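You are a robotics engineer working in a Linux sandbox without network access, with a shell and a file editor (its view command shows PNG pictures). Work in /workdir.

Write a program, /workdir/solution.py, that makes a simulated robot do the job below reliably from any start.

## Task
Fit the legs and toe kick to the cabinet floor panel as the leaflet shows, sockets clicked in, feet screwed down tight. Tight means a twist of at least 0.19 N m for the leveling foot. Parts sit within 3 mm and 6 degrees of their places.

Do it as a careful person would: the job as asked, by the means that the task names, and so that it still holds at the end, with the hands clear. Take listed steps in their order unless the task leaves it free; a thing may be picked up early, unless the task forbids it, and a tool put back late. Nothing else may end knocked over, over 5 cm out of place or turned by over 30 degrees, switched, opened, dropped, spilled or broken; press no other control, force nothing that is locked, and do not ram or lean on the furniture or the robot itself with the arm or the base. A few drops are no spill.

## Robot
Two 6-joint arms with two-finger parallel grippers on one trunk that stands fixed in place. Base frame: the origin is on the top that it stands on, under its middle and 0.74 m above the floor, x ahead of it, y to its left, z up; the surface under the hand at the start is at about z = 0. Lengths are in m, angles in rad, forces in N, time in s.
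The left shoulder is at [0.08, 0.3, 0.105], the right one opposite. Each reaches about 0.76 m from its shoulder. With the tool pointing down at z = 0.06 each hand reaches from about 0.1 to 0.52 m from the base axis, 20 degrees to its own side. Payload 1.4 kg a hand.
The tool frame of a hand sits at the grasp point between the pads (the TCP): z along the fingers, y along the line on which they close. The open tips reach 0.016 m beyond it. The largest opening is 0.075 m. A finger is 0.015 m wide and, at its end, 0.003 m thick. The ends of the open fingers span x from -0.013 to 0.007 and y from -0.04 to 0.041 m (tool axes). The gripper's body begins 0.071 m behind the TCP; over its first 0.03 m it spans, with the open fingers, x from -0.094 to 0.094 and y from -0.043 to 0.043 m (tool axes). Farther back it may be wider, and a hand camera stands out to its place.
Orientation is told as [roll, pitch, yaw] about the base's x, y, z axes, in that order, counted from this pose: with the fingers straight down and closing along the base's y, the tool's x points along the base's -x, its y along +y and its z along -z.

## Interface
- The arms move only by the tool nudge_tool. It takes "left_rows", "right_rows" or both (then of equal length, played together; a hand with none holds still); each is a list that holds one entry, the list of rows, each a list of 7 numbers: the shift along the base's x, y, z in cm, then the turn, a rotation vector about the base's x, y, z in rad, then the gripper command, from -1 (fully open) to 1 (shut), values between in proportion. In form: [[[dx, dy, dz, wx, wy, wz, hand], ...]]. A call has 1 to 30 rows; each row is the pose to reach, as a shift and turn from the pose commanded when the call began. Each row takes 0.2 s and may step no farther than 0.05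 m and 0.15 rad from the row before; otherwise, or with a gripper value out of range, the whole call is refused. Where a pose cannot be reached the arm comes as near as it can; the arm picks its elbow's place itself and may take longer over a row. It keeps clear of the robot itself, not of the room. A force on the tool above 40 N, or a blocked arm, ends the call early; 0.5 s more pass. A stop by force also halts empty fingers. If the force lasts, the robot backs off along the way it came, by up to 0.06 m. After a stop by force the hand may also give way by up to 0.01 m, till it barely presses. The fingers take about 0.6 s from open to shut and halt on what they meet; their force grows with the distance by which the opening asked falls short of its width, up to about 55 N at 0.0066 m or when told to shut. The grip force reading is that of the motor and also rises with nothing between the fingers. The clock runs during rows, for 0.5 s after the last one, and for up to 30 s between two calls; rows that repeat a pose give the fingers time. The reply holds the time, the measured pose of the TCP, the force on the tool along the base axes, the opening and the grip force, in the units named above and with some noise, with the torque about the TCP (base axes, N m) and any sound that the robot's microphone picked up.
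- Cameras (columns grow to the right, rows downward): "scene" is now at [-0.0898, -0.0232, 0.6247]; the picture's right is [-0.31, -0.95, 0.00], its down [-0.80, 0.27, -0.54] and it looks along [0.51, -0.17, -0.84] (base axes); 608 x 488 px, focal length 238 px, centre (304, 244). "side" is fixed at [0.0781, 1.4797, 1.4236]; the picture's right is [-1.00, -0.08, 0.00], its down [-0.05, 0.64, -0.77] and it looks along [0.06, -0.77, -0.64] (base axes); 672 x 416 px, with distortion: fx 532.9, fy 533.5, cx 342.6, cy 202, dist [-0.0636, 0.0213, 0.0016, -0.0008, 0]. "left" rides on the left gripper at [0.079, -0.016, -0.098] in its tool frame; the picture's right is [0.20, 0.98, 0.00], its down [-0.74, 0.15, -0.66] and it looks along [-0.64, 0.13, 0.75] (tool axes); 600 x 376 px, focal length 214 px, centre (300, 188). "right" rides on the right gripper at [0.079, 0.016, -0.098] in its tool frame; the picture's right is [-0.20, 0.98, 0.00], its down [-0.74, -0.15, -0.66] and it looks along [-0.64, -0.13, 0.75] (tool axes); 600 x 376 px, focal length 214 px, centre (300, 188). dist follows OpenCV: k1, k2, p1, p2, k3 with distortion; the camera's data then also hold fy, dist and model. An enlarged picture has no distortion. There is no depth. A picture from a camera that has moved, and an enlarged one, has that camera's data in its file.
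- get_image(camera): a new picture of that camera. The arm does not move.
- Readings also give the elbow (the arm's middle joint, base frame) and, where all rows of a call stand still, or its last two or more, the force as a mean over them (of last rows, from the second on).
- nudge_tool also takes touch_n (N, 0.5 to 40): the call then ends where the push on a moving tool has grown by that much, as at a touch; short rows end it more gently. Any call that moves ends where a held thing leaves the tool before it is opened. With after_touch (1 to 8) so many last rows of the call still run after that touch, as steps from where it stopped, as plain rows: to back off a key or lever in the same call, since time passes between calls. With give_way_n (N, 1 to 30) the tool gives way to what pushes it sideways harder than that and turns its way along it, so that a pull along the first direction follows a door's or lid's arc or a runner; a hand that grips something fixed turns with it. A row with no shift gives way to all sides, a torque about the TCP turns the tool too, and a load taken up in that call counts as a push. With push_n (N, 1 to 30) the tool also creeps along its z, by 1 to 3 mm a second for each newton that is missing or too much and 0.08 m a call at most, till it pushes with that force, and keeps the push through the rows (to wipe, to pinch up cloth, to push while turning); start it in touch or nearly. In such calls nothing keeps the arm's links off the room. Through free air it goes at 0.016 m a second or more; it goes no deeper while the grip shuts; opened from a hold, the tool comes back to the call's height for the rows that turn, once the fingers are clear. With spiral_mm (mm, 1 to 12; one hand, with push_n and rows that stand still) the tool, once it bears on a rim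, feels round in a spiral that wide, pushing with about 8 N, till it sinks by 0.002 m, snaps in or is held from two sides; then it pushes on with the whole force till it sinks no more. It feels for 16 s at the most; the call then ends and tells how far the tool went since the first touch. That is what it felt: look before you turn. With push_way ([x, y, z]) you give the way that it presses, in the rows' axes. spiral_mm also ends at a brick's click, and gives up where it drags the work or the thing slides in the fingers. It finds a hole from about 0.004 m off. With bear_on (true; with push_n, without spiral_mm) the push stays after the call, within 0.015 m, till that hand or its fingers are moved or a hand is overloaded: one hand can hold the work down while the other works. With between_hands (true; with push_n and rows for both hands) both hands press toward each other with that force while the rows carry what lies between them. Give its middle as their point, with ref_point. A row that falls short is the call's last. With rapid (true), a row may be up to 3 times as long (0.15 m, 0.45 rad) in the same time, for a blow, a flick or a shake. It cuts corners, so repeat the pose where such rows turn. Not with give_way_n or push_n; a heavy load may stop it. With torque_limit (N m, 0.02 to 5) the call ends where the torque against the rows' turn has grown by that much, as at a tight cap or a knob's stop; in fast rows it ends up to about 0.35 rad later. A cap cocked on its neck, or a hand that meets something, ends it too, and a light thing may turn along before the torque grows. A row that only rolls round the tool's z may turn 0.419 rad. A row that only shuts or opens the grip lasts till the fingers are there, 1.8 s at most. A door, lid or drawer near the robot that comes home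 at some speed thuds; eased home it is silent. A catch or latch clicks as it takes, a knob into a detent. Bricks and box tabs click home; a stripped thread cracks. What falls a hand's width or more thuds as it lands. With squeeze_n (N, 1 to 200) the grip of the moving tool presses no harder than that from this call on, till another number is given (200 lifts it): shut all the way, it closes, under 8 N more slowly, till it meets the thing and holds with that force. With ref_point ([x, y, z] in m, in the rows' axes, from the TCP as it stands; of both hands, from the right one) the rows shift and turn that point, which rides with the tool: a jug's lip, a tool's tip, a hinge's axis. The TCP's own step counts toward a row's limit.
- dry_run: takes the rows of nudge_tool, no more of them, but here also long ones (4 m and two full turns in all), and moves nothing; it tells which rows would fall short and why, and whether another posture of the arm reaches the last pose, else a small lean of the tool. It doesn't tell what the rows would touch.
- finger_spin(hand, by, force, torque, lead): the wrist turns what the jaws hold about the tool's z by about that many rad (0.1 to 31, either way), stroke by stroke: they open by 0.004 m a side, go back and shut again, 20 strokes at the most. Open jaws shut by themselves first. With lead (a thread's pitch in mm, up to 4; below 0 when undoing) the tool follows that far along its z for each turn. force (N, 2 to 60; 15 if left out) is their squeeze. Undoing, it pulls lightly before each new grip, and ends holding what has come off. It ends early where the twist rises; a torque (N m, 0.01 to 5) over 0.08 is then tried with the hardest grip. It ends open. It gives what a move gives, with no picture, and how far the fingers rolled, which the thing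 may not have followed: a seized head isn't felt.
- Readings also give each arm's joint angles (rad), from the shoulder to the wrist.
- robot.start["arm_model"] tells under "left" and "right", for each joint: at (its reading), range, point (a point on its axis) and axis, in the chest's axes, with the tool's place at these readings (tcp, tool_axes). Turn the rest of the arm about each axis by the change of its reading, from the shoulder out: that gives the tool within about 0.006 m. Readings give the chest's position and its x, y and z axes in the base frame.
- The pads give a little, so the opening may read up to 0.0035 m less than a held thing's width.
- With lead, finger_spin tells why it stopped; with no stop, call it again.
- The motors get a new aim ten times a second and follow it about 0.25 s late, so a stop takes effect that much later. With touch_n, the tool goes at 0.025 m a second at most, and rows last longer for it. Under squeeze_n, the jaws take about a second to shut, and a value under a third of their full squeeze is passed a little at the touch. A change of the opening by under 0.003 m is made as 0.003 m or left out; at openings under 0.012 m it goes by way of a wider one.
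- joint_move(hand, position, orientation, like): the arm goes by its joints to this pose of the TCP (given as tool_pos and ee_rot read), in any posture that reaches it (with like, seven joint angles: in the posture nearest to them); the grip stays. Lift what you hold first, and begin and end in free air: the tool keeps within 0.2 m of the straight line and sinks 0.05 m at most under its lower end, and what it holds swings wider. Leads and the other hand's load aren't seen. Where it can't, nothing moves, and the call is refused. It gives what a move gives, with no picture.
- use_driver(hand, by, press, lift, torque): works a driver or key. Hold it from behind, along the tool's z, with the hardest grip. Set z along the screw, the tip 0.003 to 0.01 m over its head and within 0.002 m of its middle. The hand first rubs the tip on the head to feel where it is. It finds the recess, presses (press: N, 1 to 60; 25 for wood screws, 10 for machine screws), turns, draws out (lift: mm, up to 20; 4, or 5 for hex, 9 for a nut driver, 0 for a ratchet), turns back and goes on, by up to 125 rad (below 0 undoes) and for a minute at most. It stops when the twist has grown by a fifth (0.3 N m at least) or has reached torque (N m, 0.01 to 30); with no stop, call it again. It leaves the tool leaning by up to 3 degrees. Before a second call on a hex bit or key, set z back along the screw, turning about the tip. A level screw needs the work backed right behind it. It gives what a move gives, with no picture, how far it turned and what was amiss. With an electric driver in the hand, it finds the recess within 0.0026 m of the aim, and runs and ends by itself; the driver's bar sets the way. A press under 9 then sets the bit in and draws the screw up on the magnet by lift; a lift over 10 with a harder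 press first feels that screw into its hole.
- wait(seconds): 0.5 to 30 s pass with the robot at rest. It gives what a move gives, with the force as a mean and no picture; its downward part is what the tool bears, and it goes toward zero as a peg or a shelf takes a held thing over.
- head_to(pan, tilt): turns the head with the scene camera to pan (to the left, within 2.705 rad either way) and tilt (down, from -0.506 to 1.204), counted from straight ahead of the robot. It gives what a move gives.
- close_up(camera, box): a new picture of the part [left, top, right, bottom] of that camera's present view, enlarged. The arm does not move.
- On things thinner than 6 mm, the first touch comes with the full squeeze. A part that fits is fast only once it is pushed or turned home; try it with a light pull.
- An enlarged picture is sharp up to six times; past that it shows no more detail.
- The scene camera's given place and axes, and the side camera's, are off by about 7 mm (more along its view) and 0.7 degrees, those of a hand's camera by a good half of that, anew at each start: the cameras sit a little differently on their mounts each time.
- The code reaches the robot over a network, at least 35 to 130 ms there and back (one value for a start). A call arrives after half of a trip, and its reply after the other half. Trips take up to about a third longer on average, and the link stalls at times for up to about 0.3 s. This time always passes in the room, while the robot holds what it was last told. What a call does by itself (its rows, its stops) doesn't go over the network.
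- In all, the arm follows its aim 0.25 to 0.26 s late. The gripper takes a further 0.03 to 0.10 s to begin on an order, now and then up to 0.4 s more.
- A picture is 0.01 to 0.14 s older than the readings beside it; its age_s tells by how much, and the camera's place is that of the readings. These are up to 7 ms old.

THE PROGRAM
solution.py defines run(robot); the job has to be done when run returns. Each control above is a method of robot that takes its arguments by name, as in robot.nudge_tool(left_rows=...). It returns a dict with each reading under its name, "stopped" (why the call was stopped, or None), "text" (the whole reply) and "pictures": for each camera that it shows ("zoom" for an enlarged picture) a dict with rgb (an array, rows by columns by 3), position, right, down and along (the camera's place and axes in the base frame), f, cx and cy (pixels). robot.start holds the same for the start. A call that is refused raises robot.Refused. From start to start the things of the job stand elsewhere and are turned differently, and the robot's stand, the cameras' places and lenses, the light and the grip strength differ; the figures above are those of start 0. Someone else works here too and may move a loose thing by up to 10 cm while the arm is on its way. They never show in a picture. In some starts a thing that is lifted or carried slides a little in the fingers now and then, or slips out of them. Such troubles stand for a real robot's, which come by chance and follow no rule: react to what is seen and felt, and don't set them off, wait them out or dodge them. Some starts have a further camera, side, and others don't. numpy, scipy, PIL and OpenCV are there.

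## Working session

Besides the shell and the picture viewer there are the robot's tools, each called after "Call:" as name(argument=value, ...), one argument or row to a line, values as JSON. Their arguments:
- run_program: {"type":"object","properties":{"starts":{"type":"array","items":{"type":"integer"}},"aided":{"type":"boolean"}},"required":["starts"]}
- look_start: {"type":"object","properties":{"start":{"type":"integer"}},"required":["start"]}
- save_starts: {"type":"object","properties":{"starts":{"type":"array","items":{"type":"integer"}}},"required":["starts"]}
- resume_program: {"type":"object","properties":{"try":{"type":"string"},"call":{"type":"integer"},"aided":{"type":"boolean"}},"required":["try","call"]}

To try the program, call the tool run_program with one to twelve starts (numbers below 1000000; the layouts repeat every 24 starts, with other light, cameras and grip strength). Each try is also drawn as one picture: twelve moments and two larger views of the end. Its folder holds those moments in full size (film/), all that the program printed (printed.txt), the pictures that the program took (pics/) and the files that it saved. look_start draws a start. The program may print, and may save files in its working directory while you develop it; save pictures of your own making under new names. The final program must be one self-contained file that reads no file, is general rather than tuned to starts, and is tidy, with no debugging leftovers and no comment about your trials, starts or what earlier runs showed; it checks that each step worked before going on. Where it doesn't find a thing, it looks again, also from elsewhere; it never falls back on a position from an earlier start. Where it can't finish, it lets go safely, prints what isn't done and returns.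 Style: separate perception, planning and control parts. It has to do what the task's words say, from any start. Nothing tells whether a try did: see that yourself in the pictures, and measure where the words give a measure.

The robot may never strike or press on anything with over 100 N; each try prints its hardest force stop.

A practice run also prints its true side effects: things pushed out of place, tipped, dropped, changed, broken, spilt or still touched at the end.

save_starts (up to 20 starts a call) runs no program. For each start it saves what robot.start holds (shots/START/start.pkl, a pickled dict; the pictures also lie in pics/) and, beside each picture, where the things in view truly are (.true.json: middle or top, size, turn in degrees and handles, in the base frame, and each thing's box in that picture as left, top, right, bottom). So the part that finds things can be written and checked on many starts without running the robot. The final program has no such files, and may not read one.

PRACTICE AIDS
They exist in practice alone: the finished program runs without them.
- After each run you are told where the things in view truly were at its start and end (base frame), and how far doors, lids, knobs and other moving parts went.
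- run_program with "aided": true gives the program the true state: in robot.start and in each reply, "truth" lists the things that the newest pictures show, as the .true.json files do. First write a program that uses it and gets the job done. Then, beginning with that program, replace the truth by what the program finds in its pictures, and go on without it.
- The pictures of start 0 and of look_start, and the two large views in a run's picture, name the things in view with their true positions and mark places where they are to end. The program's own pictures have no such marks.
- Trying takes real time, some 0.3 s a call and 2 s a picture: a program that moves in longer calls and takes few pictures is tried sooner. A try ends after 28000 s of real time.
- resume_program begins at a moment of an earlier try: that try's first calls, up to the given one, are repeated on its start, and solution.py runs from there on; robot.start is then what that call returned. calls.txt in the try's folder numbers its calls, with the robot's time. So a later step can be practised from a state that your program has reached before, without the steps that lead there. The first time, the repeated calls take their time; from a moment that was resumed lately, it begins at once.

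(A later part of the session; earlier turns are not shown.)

```bash
cd /workdir && cat src/00*.py src/10_geometry.py src/20_parts.py src/30_kinematics.py
```

```text
"""Fit sockets, clips, posts, toe kick and feet to a cabinet floor panel, in the leaflet's order.

Perception fits edge models of the parts to the hand cameras' pictures and feeds one Kalman filter
that holds the parts' poses and each arm's calibration.  Planning picks grips, hand-overs and paths.
Control moves the arms and makes each joint by sight and feel.
"""
import itertools

import cv2
import numpy as np
from scipy.sparse.csgraph import dijkstra
from scipy.spatial import ConvexHull
from scipy.spatial.transform import Rotation

MM = 0.001
DEG = np.pi / 180
X, Y, Z = np.eye(3)
TOOL_DOWN = np.diag([-1.0, 1.0, -1.0])
HANDS = ("left", "right")
MAX_OPENING = 0.075


class Setback(Exception):
    """A step did not work this time and may be tried again."""


# ======================================================================================
# Geometry
# ======================================================================================

def rot(vector):
    vector = np.asarray(vector, float)
    return Rotation.from_rotvec(vector.reshape(-1, 3)).as_matrix().reshape(vector.shape + (3,))


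def rotvec(matrix):
    return Rotation.from_matrix(matrix.reshape(-1, 3, 3)).as_rotvec().reshape(matrix.shape[:-1])


def pose(rotation=np.eye(3), position=(0, 0, 0)):
    """A 4 x 4 transform, or a stack of them."""
    rotation, position = np.asarray(rotation, float), np.asarray(position, float)
    out = np.zeros(np.broadcast_shapes(rotation.shape[:-2], position.shape[:-1]) + (4, 4))
    out[..., :3, :3], out[..., :3, 3], out[..., 3, 3] = rotation, position, 1
    return out


def shift(x=0.0, y=0.0, z=0.0):
    return pose(position=(x, y, z))


def raised(frames, height):
    return pose(position=np.multiply.outer(height, Z)) @ frames


def spin(angle):
    return pose(rot(np.multiply.outer(angle, Z)))


def inverse(frame):
    back = np.swapaxes(frame[..., :3, :3], -1, -2)
    return pose(back, -(back @ frame[..., :3, 3:])[..., 0])


def apply(frame, points):
    return np.asarray(points, float) @ np.swapaxes(frame[..., :3, :3], -1, -2) + frame[..., None, :3, 3]


def nudged(frame, step):
    """The frame shifted by step[:3] and turned about its own origin by step[3:], in its parent's axes."""
    return pose(rot(step[..., 3:]) @ frame[:3, :3], frame[:3, 3] + step[..., :3])


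def difference(to, start):
    """The step for which nudged(start, step) is the frame 'to'."""
    turn = rotvec(to[..., :3, :3] @ np.swapaxes(start[..., :3, :3], -1, -2))
    return np.concatenate([to[..., :3, 3] - start[..., :3, 3], turn], axis=-1)


def length(vectors):
    return np.linalg.norm(vectors, axis=-1)


def wrapped(angle, period=2 * np.pi):
    return (angle + period / 2) % period - period / 2


def heading(frame):
    return np.arctan2(frame[1, 0], frame[0, 0])


def lean(frame):
    return np.arccos(np.clip(frame[2, 2], -1, 1))


def nearest_rotation(matrix):
    u, _, vt = np.linalg.svd(matrix)
    return u @ vt


def variances(*sigmas):
    return np.diag(np.hstack(sigmas) ** 2)


def ring(radius, z, count=32, centre=(0, 0)):
    angle = np.arange(count) * 2 * np.pi / count
    return np.c_[centre[0] + radius * np.cos(angle), centre[1] + radius * np.sin(angle), np.full(count, z)]


def circle_edge(radius, z, count=32, centre=(0, 0)):
    """Edge samples, each a point and its tangent."""
    unit = ring(1.0, 0.0, count)
    return np.c_[ring(radius, z, count, centre), np.cross(Z, unit)]


def line_edge(start, end, spacing=4 * MM):
    start, run = np.asarray(start, float), np.subtract(end, start)
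    count = max(2, int(round(length(run) / spacing)))
    along = (np.arange(count) + 0.5) / count
    return np.c_[start + along[:, None] * run, np.tile(run / length(run), (count, 1))]


def loop_edge(corners, spacing=4 * MM):
    return np.vstack([line_edge(corners[i - 1], corners[i], spacing) for i in range(len(corners))])


def rectangle(x0, x1, y0, y1, z):
    return np.array([(x0, y0, z), (x1, y0, z), (x1, y1, z), (x0, y1, z)])


class Solid:
    """A convex body, for telling what hides what."""

    def __init__(self, corners):
        self.corners = np.asarray(corners, float)
        self.planes = np.unique(np.round(ConvexHull(self.corners).equations, 6), axis=0)

    def hides(self, eye, points, margin):
        """Which of the sight lines from the eye to the points pass through the body, grown by the margin."""
        normals = self.planes[:, :3]
        outside = normals @ eye + self.planes[:, 3] - margin
        rate = (points - eye) @ normals.T
        crossing = -outside / np.where(np.abs(rate) < 1e-12, 1e-12, rate)
        enter = np.where(rate < 0, crossing, 0).max(axis=1)
        leave = np.where(rate >= 0, crossing, 1).min(axis=1)
        return np.maximum(enter, 0) < np.minimum(leave, 1)

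    def distance(self, points):
        return (points @ self.planes[:, :3].T + self.planes[:, 3]).max(axis=-1)


class Cylinder(Solid):
    def __init__(self, radius, low, high):
        super().__init__(np.vstack([ring(radius, low, 24), ring(radius, high, 24)]))
        self.radius, self.low, self.high = radius, low, high

    def distance(self, points):
        side = np.hypot(points[..., 0], points[..., 1]) - self.radius
        end = np.maximum(self.low - points[..., 2], points[..., 2] - self.high)
        return np.hypot(np.maximum(side, 0), np.maximum(end, 0)) + np.minimum(np.maximum(side, end), 0)

    def outline(self, eye):
        """The two straight edges of the side, as seen from the eye."""
        spread = np.arccos(min(1.0, self.radius / max(np.hypot(eye[0], eye[1]), 1e-6)))
        angles = np.arctan2(eye[1], eye[0]) + np.array([-spread, spread])
        feet = self.radius * np.c_[np.cos(angles), np.sin(angles)]
        return np.vstack([line_edge((*foot, self.low), (*foot, self.high), 3 * MM) for foot in feet])

    def skin(self):
        heights = np.linspace(self.low, self.high, 2 + int((self.high - self.low) / 0.02))
        return np.vstack([ring(self.radius, z, 10) for z in heights])


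class Box(Solid):
    def __init__(self, x0, x1, y0, y1, z0, z1):
        super().__init__(np.vstack([rectangle(x0, x1, y0, y1, z0), rectangle(x0, x1, y0, y1, z1)]))
        self.low, self.high = np.array([x0, y0, z0]), np.array([x1, y1, z1])

    def distance(self, points):
        beyond = np.maximum(self.low - points, points - self.high)
        return length(np.maximum(beyond, 0)) + np.minimum(beyond.max(axis=-1), 0)

    def edges(self, spacing=4 * MM):
        uprights = [line_edge(a, b, spacing) for a, b in zip(self.corners[:4], self.corners[4:])]
        return np.vstack([loop_edge(self.corners[:4], spacing), loop_edge(self.corners[4:], spacing)] + uprights)

    def skin(self):
        return np.vstack([self.corners, self.edges(0.015)[:, :3]])


class Shape:
    """A part's solids and the edges that show in a picture, in the part's own frame."""

    def __init__(self, solids, edges=(), outlined=()):
        self.solids, self.edges, self.outlined = solids, np.vstack([np.zeros((0, 6)), *edges]), outlined
        self.corners = np.vstack([self.edges[:, :3]] + [solid.corners for solid in solids])
        self.middle = (self.corners.min(axis=0) + self.corners.max(axis=0)) / 2
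        self.radius = length(self.corners - self.middle).max()

    def hides(self, eye, points, margin):
        hidden = np.zeros(len(points), bool)
        for solid in self.solids:
            hidden |= solid.hides(eye, points, margin)
        return hidden

    def edges_from(self, eye):
        edges = np.vstack([self.edges] + [cylinder.outline(eye) for cylinder in self.outlined])
        return edges[~self.hides(eye, edges[:, :3], -0.1 * MM)]

    def distance(self, points):
        return np.min([solid.distance(points) for solid in self.solids], axis=0)

    def skin(self):
        return np.vstack([solid.skin() for solid in self.solids])


# ======================================================================================
# The parts, the fixtures and the gripper.  A part's origin is the middle of its underside.
# ======================================================================================

PANEL_TOP = 0.018
HOLES = [(0.055, 0.135), (0.055, -0.135), (-0.075, 0.135), (-0.075, -0.135)]  # kick side first
SOCKET_SPIGOT, SOCKET_FLANGE_TOP, SOCKET_HEIGHT = 0.010, 0.014, 0.038
CLIP_SLOT, CLIP_FLOOR, CLIP_HEIGHT = 0.0432, 0.003, 0.030
POST_SPIGOT, POST_SHOULDER, POST_HEIGHT = 0.025, 0.082, 0.106
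FOOT_HUB, FOOT_HEIGHT = 0.028, 0.040
BOARD_LENGTH, BOARD_THICKNESS, BOARD_HEIGHT = 0.380, 0.012, 0.076
FIXTURE_FLOOR = 0.004
FINGER_TIP = 0.019


def turned_shape(steps, rims, extra_edges=(), extra_solids=()):
    """A stack of cylinders (radius, low, high) with visible rims (radius, height)."""
    cylinders = [Cylinder(*step) for step in steps]
    edges = [circle_edge(radius, z, int(12 + 1200 * radius)) for radius, z in rims]
    return Shape(cylinders + list(extra_solids), edges + list(extra_edges), cylinders)


def socket_shapes():
    steps = [(0.0165, 0, SOCKET_SPIGOT), (0.027, SOCKET_SPIGOT, SOCKET_FLANGE_TOP),
             (0.020, SOCKET_FLANGE_TOP, SOCKET_HEIGHT)]
    rims = [(0.0163, 0), (0.027, 0.0098), (0.027, 0.0138), (0.0201, 0.0138), (0.0201, SOCKET_HEIGHT)]
    bore = loop_edge(ring(0.0143, SOCKET_HEIGHT, 6), 2.5 * MM)
    return turned_shape(steps, rims, [bore]), turned_shape(steps, rims)


def clip_shapes():
    steps, rims = [(0.0245, 0, 0.022)], [(0.0245, 0), (0.0245, 0.022), (0.0206, 0.022)]
    near, far, wall, half = 0.0335, 0.053, 0.003, 0.016
    solids = [Box(0.02, near, -0.008, 0.008, 0, 0.022), Box(near, far, -half, half, 0, CLIP_FLOOR),
              Box(near, near + wall, -half, half, 0, 0.029), Box(far - wall, far, -half, half, 0, 0.029)]
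    edges = [line_edge((x, -half, z), (x, half, z), 3 * MM)
             for x, z in [(near, CLIP_HEIGHT), (far, CLIP_HEIGHT), (far, 0), (far - wall, CLIP_FLOOR)]]
    for side in (-1, 1):
        edges += [line_edge((x, side * half, CLIP_FLOOR), (x, side * half, 0.026))
                  for x in (near, near + wall, far - wall, far)]
        edges += [line_edge((near, side * half, 0), (far, side * half, 0)),
                  line_edge((0.025, side * 0.008, 0.022), (near, side * 0.008, 0.022))]
    return turned_shape(steps, rims, edges, solids), turned_shape(steps, rims)


def post_shapes():
    steps = [(0.018, POST_SPIGOT, POST_SHOULDER), (0.006, POST_SHOULDER, POST_HEIGHT - MM)]
    rims = [(0.018, 0.0258), (0.018, 0.0818), (0.0059, POST_HEIGHT - MM)]
    corners = ring(0.0138, 0.0, 6)
    spigot = [loop_edge(corners, 2.5 * MM)] + [line_edge(c, c + 0.02 * Z, 3 * MM) for c in corners]
    whole = turned_shape(steps, rims, spigot, [Cylinder(0.0119, 0, POST_SPIGOT)])
    return whole, turned_shape(steps, rims)


def foot_shapes():
    shape = turned_shape([(0.018, 0, FOOT_HUB), (0.027, FOOT_HUB, FOOT_HEIGHT - 1.5 * MM)],
                         [(0.0178, 0), (0.027, FOOT_HUB), (0.0261, FOOT_HEIGHT)])
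    return shape, shape


def board_shapes():
    box = Box(-BOARD_THICKNESS / 2, BOARD_THICKNESS / 2, -BOARD_LENGTH / 2, BOARD_LENGTH / 2, 0, BOARD_HEIGHT)
    shape = Shape([box], [box.edges()])
    return shape, shape


def panel_shapes():
    box = Box(-0.12, 0.12, -0.19, 0.19, 0, PANEL_TOP)
    label = loop_edge(rectangle(0.0992, 0.119, -0.1, 0.1, PANEL_TOP))
    holes = [circle_edge(0.0173, PANEL_TOP, 36, hole) for hole in HOLES]
    return Shape([box], [loop_edge(box.corners[4:]), label] + holes), Shape([box], [label])


def leaflet_shapes():
    """The leaflet's stand; its origin is the middle of the sheet's lower edge and it leans toward +x."""
    sheet = np.array([(0, -0.21, 0.002), (0, 0.21, 0.002), (0.149, 0.21, 0.264), (0.149, -0.21, 0.264)])
    shape = Shape([Solid(np.vstack([sheet, rectangle(0.002, 0.19, -0.21, 0.21, 0)]))], [loop_edge(sheet, 6 * MM)])
    return shape, shape


class Kind:
    """What is known of a sort of part.

    The probe is the share of its shape that looks the same however the part is turned; the period is the turn
    after which all of it does.  It is gripped across this width and at this height; rise is how far the hand
    keeps above it, or it above its seat, to be clear.
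    """

    def __init__(self, name, shapes, count, period, width=None, grip_height=None, rise=0.045):
        self.name, self.count, self.period = name, count, period
        self.shape, self.probe = shapes
        self.width, self.grip_height, self.rise = width, grip_height, rise


SOCKET = Kind("leg socket", socket_shapes(), 4, np.pi / 3, 0.040, 0.031)
CLIP = Kind("kick board clip", clip_shapes(), 2, 2 * np.pi, 0.049, 0.017)
POST = Kind("leg post", post_shapes(), 4, np.pi / 3, 0.036, 0.066, rise=0.065)
FOOT = Kind("leveling foot", foot_shapes(), 4, 10 * DEG, 0.054, 0.034, rise=0.038)
BOARD = Kind("toe kick board", board_shapes(), 1, np.pi, BOARD_THICKNESS, 0.055)
PANEL = Kind("floor panel", panel_shapes(), 1, 2 * np.pi)
LEAFLET = Kind("leaflet", leaflet_shapes(), 1, 2 * np.pi)
KINDS = (PANEL, BOARD, LEAFLET, SOCKET, CLIP, POST, FOOT)

RACK = Shape([Box(-0.145, 0.145, -0.03, 0.03, 0, 0.02)])
HOLDERS = Shape([Box(-0.027, 0.027, y - 0.017, y + 0.017, 0, 0.024) for y in (-0.12, 0.12)])
MAST = Shape([Cylinder(0.055, 0, 0.1), Cylinder(0.04, 0.1, 0.6)])
ARM_BASE = Shape([Cylinder(0.055, 0, 0.16), Box(-0.04, 0.04, -0.105, 0.105, 0, 0.02)])
TABLE = Shape([Box(-1, 1, -1, 1, -0.1, 0)])
SURROUNDINGS = Shape([Box(-1, 1, -1, -0.74, 0, 1), Box(-1, 1, 0.74, 1, 0, 1), Box(-1, -0.2, -1, 1, 0, 1)])
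UNSEEN = Shape([Box(-1, 1, -1, 1, 0, 0.12)])

FINGER_SECTIONS = [(FINGER_TIP, -0.004, 0.003), (-0.008, -0.029, 0.007), (-0.033, -0.05, 0.017),
                   (-0.05, -0.071, 0.024), (-0.071, -0.089, 0.024)]  # height, back edge, thickness
FINGER_OUTLINE = np.array([(-28.6, 0.7, -9.4), (-5.7, -0.1, 15.1), (5.0, 1.9, 18.8), (5.1, 7.6, -12.3),
                           (5.5, 22.1, -47.6)]) * MM


def finger_shape(side):
    """The finger on the tool's +y or -y side, with the origin on its pad."""
    cuts = [rectangle(back, 0.006, 0, side * thickness, z) for z, back, thickness in FINGER_SECTIONS]
    return Shape([Solid(np.vstack(pair)) for pair in zip(cuts, cuts[1:])])


def finger_edges(opening, eye):
    """The outlines of both fingers as the hand's camera sees them, in the tool's axes about the eye."""
    edges = []
    for side in (-1, 1):
        outline = FINGER_OUTLINE * (1, side, 1) + side * opening / 2 * Y - eye
        outline = outline if side * outline[0, 1] > 4 * MM else outline[2:]
        edges += [line_edge(a, b, 2 * MM) for a, b in zip(outline, outline[1:])]
    return Shape([], edges)


def hand_spheres(opening):
    """Centres in the tool's frame and radii of spheres that fill the fingers, the gripper's body and the camera."""
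    finger = [(0.016, 0.0025, (-0.003, 0.004)), (0.006, 0.003, (-0.011, 0.003)), (-0.004, 0.004, (-0.02, -0.009, 0.002)),
              (-0.017, 0.006, (-0.029, -0.015, 0.0)), (-0.033, 0.0095, (-0.04, -0.022, -0.004)),
              (-0.052, 0.013, (-0.06, -0.034, -0.007))]
    spheres = [(x, side * (opening / 2 + 0.9 * r), z, r) for z, r, xs in finger for x in xs for side in (-1, 1)]
    spheres += [(x, y, -0.087, 0.023) for x in (-0.073, -0.044, -0.015) for y in (-0.027, 0, 0.027)]
    spheres += [(-0.044, 0, z, 0.036) for z in (-0.12, -0.15, -0.18)]
    spheres += [(x, y, z, 0.021) for x, z in ((0.083, -0.105), (0.055, -0.125), (0.02, -0.135)) for y in (-0.014, 0.014)]
    return np.array(spheres)


FINGERS = {side: finger_shape(side) for side in (-1, 1)}
PALM = Shape([Box(-0.094, 0.007, -0.05, 0.05, -0.11, -0.062)])


# ======================================================================================
# Kinematics
# ======================================================================================

class Chain:
    """The six joints of one arm: a turning base, three parallel hinges, a wrist swing and a roll."""

    JOINTS = [0, 1, 3, 4, 5, 6]
    LEVEL = np.array([0, 0, np.pi / 2, 0, np.pi / 2, 0])
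    MASSES = np.array([1.3, 0.9, 0.3, 0.35, 0.7])

    def __init__(self, model, chest):
        self.limits = np.array(model["range"])[self.JOINTS]
        self.start = self.zero = np.array(model["at"])[self.JOINTS]
        self.points = np.array(model["point"])[self.JOINTS] + chest
        self.axes = np.array(model["axis"])[self.JOINTS]
        self.axes /= length(self.axes)[:, None]
        self.tool = pose(nearest_rotation(np.transpose(model["tool_axes"])), np.add(model["tcp"], chest))
        tool, axes, points = self.frames(self.LEVEL)
        self.zero, self.points, self.axes = self.LEVEL, points, np.round(axes)
        self.tool = pose(np.round(tool[:3, :3]), tool[:3, 3])
        self.base = points[0, :2]
        self.wrist = np.array([points[4, 0], self.base[1], points[5, 2]])

    def frames(self, angles):
        """The tool's pose and each joint's axis and place, for one posture or a stack of them."""
        angles = np.asarray(angles, float)
        turn, place = np.eye(3), np.zeros(angles.shape[:-1] + (3,))
        axes, points = [], []
        for i, (axis, point) in enumerate(zip(self.axes, self.points)):
            axes.append(np.broadcast_to(turn @ axis, place.shape))
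            points.append(turn @ point + place)
            cross = np.cross(np.eye(3), axis)
            angle = (angles[..., i] - self.zero[i])[..., None, None]
            turn = turn @ (np.eye(3) + np.sin(angle) * cross + (1 - np.cos(angle)) * (cross @ cross))
            place = points[-1] - turn @ point
        return pose(turn, place) @ self.tool, np.stack(axes, axis=-2), np.stack(points, axis=-2)

    def forward(self, angles):
        return self.frames(angles)[0]

    def weight_torques(self, angles):
        tool, axes, points = self.frames(angles)
        centres = [(points[..., 1, :] + points[..., 2, :]) / 2, (points[..., 2, :] + points[..., 3, :]) / 2,
                   points[..., 3, :], points[..., 4, :], tool[..., :3, 3] - 0.11 * tool[..., :3, 2]]
        torques = np.zeros(np.shape(angles))
        for link, (centre, mass) in enumerate(zip(centres, self.MASSES), start=1):
            levers = centre[..., None, :] - points[..., :link + 1, :]
            torques[..., :link + 1] += (np.cross(levers, -9.8 * mass * Z) * axes[..., :link + 1, :]).sum(axis=-1)
        return torques

    def backward(self, tool):
        """Joint angles for tool poses, elbow up; an elbow angle of zero where the arm is too short."""
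        hand = tool @ inverse(self.tool)
        wrist = hand[..., :3, :3] @ self.wrist + hand[..., :3, 3]
        out = wrist[..., :2] - self.base
        bearing = np.arctan2(out[..., 1], out[..., 0])
        local = spin(-bearing)[..., :3, :3] @ hand[..., :3, :3]
        pitch = np.arctan2(-local[..., 2, 0], local[..., 0, 0])
        swing = np.arcsin(np.clip(local[..., 1, 0], -1, 1))
        roll = np.arctan2(-local[..., 1, 2], local[..., 1, 1])
        plane = self.points[:, 0] - self.base[0] + 1j * self.points[:, 2]
        upper, fore = plane[2] - plane[1], plane[3] - plane[2]
        span = length(out) + 1j * wrist[..., 2] - (self.wrist[0] - self.points[3, 0]) * np.exp(-1j * pitch) - plane[1]
        bend = np.arccos(np.clip((abs(span) ** 2 - abs(upper) ** 2 - abs(fore) ** 2) / (2 * abs(upper * fore)), -1, 1))
        shoulder = np.angle(upper * (abs(upper) + abs(fore) * np.exp(-1j * bend)) / span)
        elbow = bend - np.angle(upper / fore)
        turns = [bearing * self.axes[0, 2], shoulder, elbow, wrapped(pitch - shoulder - elbow),
                 swing * self.axes[4, 2], roll * self.axes[5, 0]]
        angles = np.stack(turns, axis=-1) + self.zero
        angles[..., 2] *= bend > 0
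        return angles

    def slack(self, angles):
        """How far the posture is from the nearest joint stop or from a stretched elbow."""
        room = np.minimum(angles - self.limits[:, 0], self.limits[:, 1] - angles).min(axis=-1)
        return np.minimum(room, angles[..., 2] - 0.55)cat: 'src/00*.py': No such file or directory
```

```bash
cd /workdir && cat src/40_vision.py src/50_filter.py
```

```text
# ======================================================================================
# Perception: edge models in single pictures.  Poses here are in the camera's frame.
# ======================================================================================

class Picture:
    def __init__(self, rgb, focal, centre):
        self.rgb, self.focal, self.centre = rgb, focal, np.asarray(centre, float)
        self.size = np.array(rgb.shape[1::-1])
        self.smooth = cv2.GaussianBlur(rgb.astype(np.float32), (0, 0), 0.8)
        self.light = cv2.GaussianBlur(self.smooth.mean(axis=2), (0, 0), 3) + 20
        self.noise, self.fields = None, {}
        self.fields[0] = self.thin_edges()

    @classmethod
    def of(cls, data):
        return cls(data["rgb"], data["f"], (data["cx"] - 0.5, data["cy"] - 0.5))

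    def thin_edges(self):
        """Per pixel: the doubled-angle direction of the edge there, with a length that saturates at 1."""
        dx, dy = (cv2.Sobel(self.smooth, cv2.CV_32F, *order, scale=0.125) for order in ((1, 0), (0, 1)))
        xx, yy, xy = (dx * dx).mean(axis=2), (dy * dy).mean(axis=2), (dx * dy).mean(axis=2)
        slope, doubled = np.sqrt(xx + yy), np.arctan2(2 * xy, xx - yy)
        contrast = slope / self.light
        self.noise = max(0.008, 2.2 * np.percentile(contrast, 35))
        across = np.dstack([np.cos(doubled / 2), np.sin(doubled / 2)])
        grid = np.dstack(np.meshgrid(*map(np.arange, self.size)))
        crest = (slope >= self.sample(slope, grid + across)) & (slope > self.sample(slope, grid - across))
        weight = crest * contrast ** 4 / (contrast ** 4 + self.noise ** 4)
        return np.dstack([weight * np.cos(doubled), weight * np.sin(doubled)]).astype(np.float32)

    def field(self, blur):
        if blur not in self.fields:
            self.fields[blur] = cv2.GaussianBlur(self.fields[0], (0, 0), blur) * np.float32(2.5 * blur)
        return self.fields[blur]

    @staticmethod
    def sample(image, pixels, border=cv2.BORDER_REPLICATE):
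        pixels = np.clip(pixels, -1e3, 1e4).astype(np.float32)
        return cv2.remap(image, pixels[..., 0], pixels[..., 1], cv2.INTER_LINEAR, borderMode=border)

    def pixels(self, points):
        return points[..., :2] / np.maximum(points[..., 2:], 1e-3) * self.focal + self.centre

    def rays(self, pixels):
        return np.c_[(np.asarray(pixels, float) - self.centre) / self.focal, np.ones(len(pixels))]

    def shows(self, points, border=4):
        pixels = self.pixels(points)
        return (points[..., 2] > 0.03) & np.all((pixels > border) & (pixels < self.size - 1 - border), axis=-1)

    def trace(self, frames, edges):
        """Where edge samples fall in the picture, and their directions there."""
        points = apply(frames, edges[:, :3])
        tangents = edges[:, 3:] @ np.swapaxes(frames[..., :3, :3], -1, -2)
        along = tangents[..., :2] * points[..., 2:] - points[..., :2] * tangents[..., 2:]
        return points, self.pixels(points), along / (length(along)[..., None] + 1e-12)

    def agreement(self, frames, edges, blur):
        """For each of a stack of poses and each sample: 1 on an edge that runs its way, 0 on none."""
        _, pixels, along = self.trace(frames, edges)
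        field = self.sample(self.field(blur), pixels, cv2.BORDER_CONSTANT)
        a, b = along[..., 0], along[..., 1]
        return np.clip(field[..., 0] * (b * b - a * a) - field[..., 1] * 2 * a * b, -0.5, 1.0)

    def crossings(self, pixels, along, reach):
        """Signed distances to the edges that cross each sample's normal; infinite where there is none."""
        normals = np.c_[along[:, 1], -along[:, 0]]
        steps = np.arange(-reach - 2, reach + 3)
        line = pixels[:, None] + steps[:, None] * normals[:, None]
        profile = np.mean([self.sample(self.smooth, line + k * along[:, None]) for k in range(-2, 3)], axis=0)
        slope = np.sqrt(np.mean((profile[:, 2:] - profile[:, :-2]) ** 2, axis=2)) / 2
        before, here, after = slope[:, :-2], slope[:, 1:-1], slope[:, 2:]
        least = np.maximum(0.7 * self.noise * self.sample(self.light, pixels[:, None]), 0.25 * here.max(axis=1)[:, None])
        offsets = steps[2:-2] + 0.5 * (before - after) / np.minimum(before - 2 * here + after, -1e-9)
        return normals, np.where((here >= before) & (here > after) & (here > least), offsets, np.inf)

    def blue_only(self):
        red, green, blue = np.moveaxis(self.smooth, 2, 0)
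        blueness = np.clip(((blue - red) / (blue + red + 20) - 0.08) / 0.12, 0, 1) * (blue > green)
        closed = cv2.morphologyEx(blueness.astype(np.float32), cv2.MORPH_CLOSE, np.ones((7, 7)))
        return Picture(np.dstack([200 * closed] * 3).astype(np.uint8), self.focal, self.centre)

    def colour_at(self, points):
        return np.median(self.sample(self.smooth, self.pixels(points)[None])[0], axis=0)

    def straight_lines(self, shortest):
        crests = (length(self.fields[0]) > 0.6).astype(np.uint8)
        lines = cv2.HoughLinesP(crests, 1, 0.5 * DEG, shortest // 2, minLineLength=shortest, maxLineGap=3)
        lines = np.zeros((0, 2, 2)) if lines is None else lines.reshape(-1, 2, 2).astype(float)
        return lines[np.argsort(-length(lines[:, 0] - lines[:, 1]))]


class Match:
    """A fitted pose, the information that the picture gives about it, and how well the edges agree."""

    def __init__(self, frame, information, pull, quality, count, surprise):
        self.frame, self.information, self.pull = frame, information, pull
        self.quality, self.count, self.surprise = quality, count, surprise

    @property
    def merit(self):
        return self.quality - 0.002 * self.surprise


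class EdgeFit:
    """Fits one shape to one picture.  Blockers are (shape, pose, margin) of what may stand in front of it."""

    def __init__(self, picture, shape, blockers=()):
        self.picture, self.shape, self.blockers = picture, shape, blockers

    def unblocked(self, points):
        seen = self.picture.shows(points)
        for shape, frame, margin in self.blockers:
            if not seen.any():
                break
            middle = apply(frame, shape.middle)[0]
            if length(np.cross(points[seen], middle) / length(points[seen])[:, None]).min() < shape.radius + margin:
                back = inverse(frame)
                seen[seen] = ~shape.hides(back[:3, 3], apply(back, points[seen]), margin)
        return seen

    def edges(self, frame, most=260):
        edges = self.shape.edges_from(inverse(frame)[:3, 3])
        edges = edges[self.unblocked(apply(frame, edges[:, :3]))]
        return edges[np.linspace(0, len(edges) - 1, min(most, len(edges))).astype(int)]

    def quality(self, frame, blur=1.0):
        edges = self.edges(frame)
        return (self.picture.agreement(frame[None], edges, blur).mean(), len(edges)) if len(edges) else (0.0, 0)

    def gradients(self, frame, points, normals):
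        """How far each sample moves along its normal, in pixels, per unit step of the pose."""
        sideways = np.c_[normals, -(normals * points[:, :2]).sum(axis=1) / points[:, 2]]
        sideways *= self.picture.focal / points[:, 2:]
        return np.c_[sideways, np.cross(points - frame[:3, 3], sideways)]

    def search(self, guess, spread, keep=4):
        """Promising poses within the prior, by sampling it ever more finely."""
        edges = self.edges(guess, 120)
        points, _, along = self.picture.trace(guess, edges)
        gradients = self.gradients(guess, points, np.c_[along[:, 1], -along[:, 0]])
        blur = np.sqrt(np.mean(np.sum(gradients @ spread * gradients, axis=1)))
        if blur < 1.0:
            return [guess]
        random, root, width = np.random.default_rng(0), np.linalg.cholesky(spread), 1.2
        parents, count = np.zeros((1, 6)), int(np.clip(150 * blur, 400, 2500))
        while True:
            draws = parents[np.arange(count) % len(parents)]
            draws[len(parents):] += width * random.normal(size=(count - len(parents), 6))
            level = float(np.clip(np.round(0.3 * blur * width), 1, 8))
            scores = self.picture.agreement(nudged(guess, draws @ root.T), edges, level).mean(axis=1)
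            parents = draws[np.argsort(0.002 * np.sum(draws ** 2, axis=1) - scores)[:count // 16]]
            width *= 0.55
            if blur * width < 0.6:
                break
        chosen = []
        for step in parents @ root.T:
            if len(chosen) < keep and all(np.abs(gradients @ (step - other)).mean() > 1.5 for other in chosen):
                chosen.append(step)
        return [nudged(guess, step) for step in chosen]

    def refine(self, frame, guess, spread):
        prior = np.linalg.inv(spread)
        for reach in (5, 3, 2):
            edges = self.edges(frame)
            if len(edges) < 12:
                return None
            points, pixels, along = self.picture.trace(frame, edges)
            normals, offsets = self.picture.crossings(pixels, along, reach)
            gradients = self.gradients(frame, points, normals)
            noise = (0.4 ** 2 + (0.15 * MM * self.picture.focal / points[:, 2]) ** 2) * max(1.0, len(edges) / 40)
            away, step = difference(frame, guess), np.zeros(6)
            for _ in range(4):
                errors = offsets - (gradients @ step)[:, None]
                errors = errors[np.arange(len(edges)), np.abs(errors).argmin(axis=1)]
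                weights = 1 / (1 + (errors / (0.45 * reach)) ** 2) ** 2 / noise
                errors = np.where(np.isfinite(errors), errors, 0)
                information, pull = (gradients.T * weights) @ gradients, gradients.T @ (weights * errors)
                change = np.linalg.solve(information + prior, pull - prior @ (away + step))
                step += change
            frame = nudged(frame, step)
        away = difference(frame, guess)
        return Match(frame, information, pull - information @ change, *self.quality(frame), away @ prior @ away)

    def best(self, guess, spread):
        if len(self.edges(guess)) < 12:
            return None
        spread = spread + variances([0.02 * MM] * 3, [0.01 * DEG] * 3)
        matches = [self.refine(start, guess, spread) for start in [guess] + self.search(guess, spread)]
        return max(filter(None, matches), key=lambda match: match.merit, default=None)

    def best_spin(self, frame, period):
        """The pose turned about its own axis to where the edges agree best, and by how much it stands out."""
        turns = np.arange(-period / 2, period / 2, 3 * DEG)
        scores = np.array([self.quality(frame @ spin(turn), 1.5)[0] for turn in turns])
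        return frame @ spin(turns[scores.argmax()]), scores.max() - np.median(scores)


def on_plane(picture, camera, pixels, height):
    """Where the sight lines through the pixels meet a level plane; camera is its pose in the room."""
    rays = picture.rays(pixels) @ camera[:3, :3].T
    return camera[:3, 3] + rays * ((height - camera[2, 3]) / np.minimum(rays[:, 2:], -1e-3))


def scan_patches(fit, camera, rests, centres, size):
    """Poses in the room, best first, at which the shape may lie in one of its resting poses on square patches."""
    view, found = inverse(camera), []
    offsets = np.arange(-size / 2, size / 2, 2.5 * MM)
    grid = pose(position=np.array(list(itertools.product(offsets, offsets, [0.0]))))
    for centre, rest in itertools.product(centres, rests):
        middle = shift(*centre) @ rest
        edges = fit.shape.edges_from((inverse(middle) @ camera)[:3, 3])
        edges = edges[::1 + len(edges) // 70]
        scores = fit.picture.agreement(view @ grid @ middle, edges, 1.5).mean(axis=1)
        if scores.max() > 0.25:
            found.append((scores.max(), grid[scores.argmax()] @ middle))
    return [frame for _, frame in sorted(found, key=lambda item: -item[0])]


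def scan_lines(fit, camera, rails, inside):
    """Poses in the room, best first, that lay a long level edge of the shape on a straight line in the picture.

    A rail is a resting pose that puts such an edge along the y axis, with that edge's height.
    """
    view, found = inverse(camera), []
    slides = pose(position=np.outer(np.arange(-0.2, 0.2, 4 * MM), Y))
    for line, (rest, height) in itertools.product(fit.picture.straight_lines(36)[:70], rails):
        ends = on_plane(fit.picture, camera, line, height)
        run, middle = ends[1] - ends[0], ends.mean(axis=0)
        if not inside(middle) or length(run) > 0.45:
            continue
        for sense in (-1, 1):
            rail = shift(*middle[:2]) @ spin(np.arctan2(-sense * run[0], sense * run[1]))
            edges = fit.shape.edges_from((inverse(rail @ rest) @ camera)[:3, 3])[::2]
            frames = rail @ slides @ rest
            scores = fit.picture.agreement(view @ frames, edges, 2.0).mean(axis=1)
            found.append((scores.max(), frames[scores.argmax()]))
    return [frame for _, frame in sorted(found, key=lambda item: -item[0])]


def scan_label(blue, camera):
    """Poses in the room at which the panel may lie, going by blue strips of its label's size."""
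    count, regions = cv2.connectedComponents((blue.rgb[..., 0] > 100).astype(np.uint8))
    found = []
    for region in range(1, count):
        pixels = np.argwhere(regions == region)[:, ::-1]
        if len(pixels) < 60:
            continue
        points = on_plane(blue, camera, pixels, PANEL_TOP)[:, :2]
        middle, sides, angle = cv2.minAreaRect((points / MM).astype(np.float32))
        if 110 < max(sides) < 330 and 8 < min(sides) < 55 and length(np.array(middle)) < 800:
            across = angle * DEG + (np.pi / 2 if sides[0] > sides[1] else 0)
            found += [shift(*np.multiply(middle, MM)) @ spin(across + turn) @ shift(-0.109) for turn in (0, np.pi)]
    return found


# ======================================================================================
# Perception: one Kalman filter for the poses of all things and the errors of both arms
# ======================================================================================

STATE_SIZE = 2 * 29 + 6 * sum(kind.count for kind in KINDS)


def lever(arm):
    """How a step of a frame shows at a point that lies this far from its origin."""
    return np.block([[np.eye(3), np.cross(arm, np.eye(3))], [np.zeros((3, 3)), np.eye(3)]])


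def turned(rotation):
    return np.kron(np.eye(2), rotation)


class Belief:
    """A pose, and how it changes with the filter's state."""

    def __init__(self, frame, slope=None):
        self.frame, self.slope = frame, np.zeros((6, STATE_SIZE)) if slope is None else slope

    def __matmul__(self, other):
        frame = self.frame @ other.frame
        slope = lever(frame[:3, 3] - self.frame[:3, 3]) @ self.slope + turned(self.frame[:3, :3]) @ other.slope
        return Belief(frame, slope)

    def inverse(self):
        back = inverse(self.frame)
        return Belief(back, -turned(back[:3, :3]) @ lever(-self.frame[:3, 3]) @ self.slope)


class Unknown:
    """A pose or a vector in the filter's state."""

    def __init__(self, span):
        self.span, self.value = span, None

    def belief(self):
        return Belief(self.value, np.eye(6, STATE_SIZE, self.span.start))

    def move(self, step):
        if self.value is not None:
            self.value = nudged(self.value, step) if self.value.ndim == 2 else self.value + step


class Filter:
    def __init__(self):
        self.spread, self.unknowns = np.zeros((STATE_SIZE, STATE_SIZE)), []

    def unknown(self, value=None, spread=np.zeros((6, 6))):
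        first = self.unknowns[-1].span.stop if self.unknowns else 0
        self.unknowns.append(Unknown(slice(first, first + len(spread))))
        self.reset(self.unknowns[-1], value, spread)
        return self.unknowns[-1]

    def reset(self, unknown, value, spread):
        unknown.value = value
        self.loosen(unknown, spread, keep=0.0)

    def loosen(self, unknown, spread, keep=1.0):
        self.spread[unknown.span] *= keep
        self.spread[:, unknown.span] *= keep
        self.spread[unknown.span, unknown.span] += spread

    def spread_of(self, belief):
        return belief.slope @ self.spread @ belief.slope.T

    def correct(self, predict, match, floor):
        """Takes in a match of the pose that predict() gives; no picture tells it better than the floor."""
        soften = np.linalg.inv(np.eye(6) + match.information @ floor)
        information, pull, moved = soften @ match.information, soften @ match.pull, np.zeros(STATE_SIZE)
        for _ in range(2):
            belief = predict()
            cross = self.spread @ belief.slope.T
            gain = cross @ np.linalg.inv(np.eye(6) + information @ belief.slope @ cross)
            step = gain @ (pull - information @ (difference(belief.frame, match.frame) - belief.slope @ moved))
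            for unknown in self.unknowns:
                unknown.move((step - moved)[unknown.span])
            moved = step
        self.spread -= gain @ information @ cross.T
        self.spread = (self.spread + self.spread.T) / 2


def camera_pose(data):
    return pose(nearest_rotation(np.transpose([data["right"], data["down"], data["along"]])), data["position"])


class ArmModel:
    """Where an arm's tool and camera truly are, given the joint angles that it reads."""

    JITTER = variances([0.5 * MM] * 3, [0.12 * DEG] * 3)
    known = True

    def __init__(self, hand, start, estimate):
        self.hand, self.estimate = hand, estimate
        self.chain = Chain(start["arm_model"][hand], start["chest position"])
        self.angles, self.opening = self.chain.start, start[hand + "_width"]
        self.stand = shift(*self.chain.base)
        self.read_mount = inverse(self.chain.forward(self.angles)) @ camera_pose(start["pictures"][hand])
        axes = turned(self.read_mount[:3, :3])
        self.base = estimate.unknown(self.stand, variances([7 * MM] * 3, [1.0 * DEG] * 3))
        self.bends = estimate.unknown(np.zeros(11), variances([0.8 * DEG] * 3, [2.5 * DEG] * 3,
                                                              np.array([0.06, 0.08, 0.35, 0.35, 0.35]) * DEG))
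        self.jitter = estimate.unknown(pose(), self.JITTER)
        self.mount = estimate.unknown(self.read_mount, axes @ variances(3 * MM, 3 * MM, 5.5 * MM, [0.3 * DEG] * 3) @ axes.T)

    def read(self, angles):
        """Takes a new reading.  The error that the model leaves out fades and renews as the arm moves."""
        keep = np.exp(-length(angles - self.angles) / 0.5)
        self.angles, self.jitter.value = angles, nudged(pose(), keep * difference(self.jitter.value, pose()))
        self.estimate.loosen(self.jitter, (1 - keep ** 2) * self.JITTER, keep)

    def bend(self, angles):
        return self.bends.value[:6] + np.r_[0, self.bends.value[6:]] * self.chain.weight_torques(angles)

    def frames(self, angles):
        """The true tool poses and joint places for postures as they are read."""
        tools, _, joints = self.chain.frames(angles + self.bend(angles))
        placed = self.base.value @ inverse(self.stand)
        return placed @ tools @ self.jitter.value, apply(placed, joints)

    def postures(self, tools):
        """The joint angles that are read when the tool is truly at these poses."""
        bent = self.chain.backward(self.stand @ inverse(self.base.value) @ tools @ inverse(self.jitter.value))
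        return bent - self.bend(bent - self.bends.value[:6])

    @property
    def frame(self):
        return self.frames(self.angles)[0]

    def belief(self):
        tool, axes, joints = self.chain.frames(self.angles + self.bend(self.angles))
        per_joint = np.c_[np.cross(axes, tool[:3, 3] - joints), axes].T
        arm = Belief(tool)
        arm.slope[:, self.bends.span] = np.c_[per_joint, (per_joint * self.chain.weight_torques(self.angles))[:, 1:]]
        return self.base.belief() @ Belief(inverse(self.stand)) @ arm @ self.jitter.belief()

    def camera(self):
        return self.belief() @ self.mount.belief()


class Thing:
    """One part.  Its pose is kept relative to what carries it: the room, the panel or a hand."""

    def __init__(self, kind, estimate):
        self.kind, self.estimate, self.pose = kind, estimate, estimate.unknown()
        self.forget()

    def put(self, parent, frame, spread):
        """Sets the pose in the parent's frame; the spread is given in that frame's axes."""
        self.parent, self.misses = parent, 0
        self.estimate.reset(self.pose, frame, spread)

    def forget(self):
        self.put(None, None, np.zeros((6, 6)))
        self.fitted, self.spin_known = False, self.kind not in (SOCKET, CLIP, POST)

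    def loosen(self, spread):
        self.estimate.loosen(self.pose, spread)

    @property
    def known(self):
        return self.pose.value is not None and (self.parent is None or self.parent.known)

    @property
    def shape(self):
        return self.kind.shape if self.spin_known else self.kind.probe

    @property
    def frame(self):
        return self.pose.value if self.parent is None else self.parent.frame @ self.pose.value

    def belief(self):
        return self.pose.belief() if self.parent is None else self.parent.belief() @ self.pose.belief()
```

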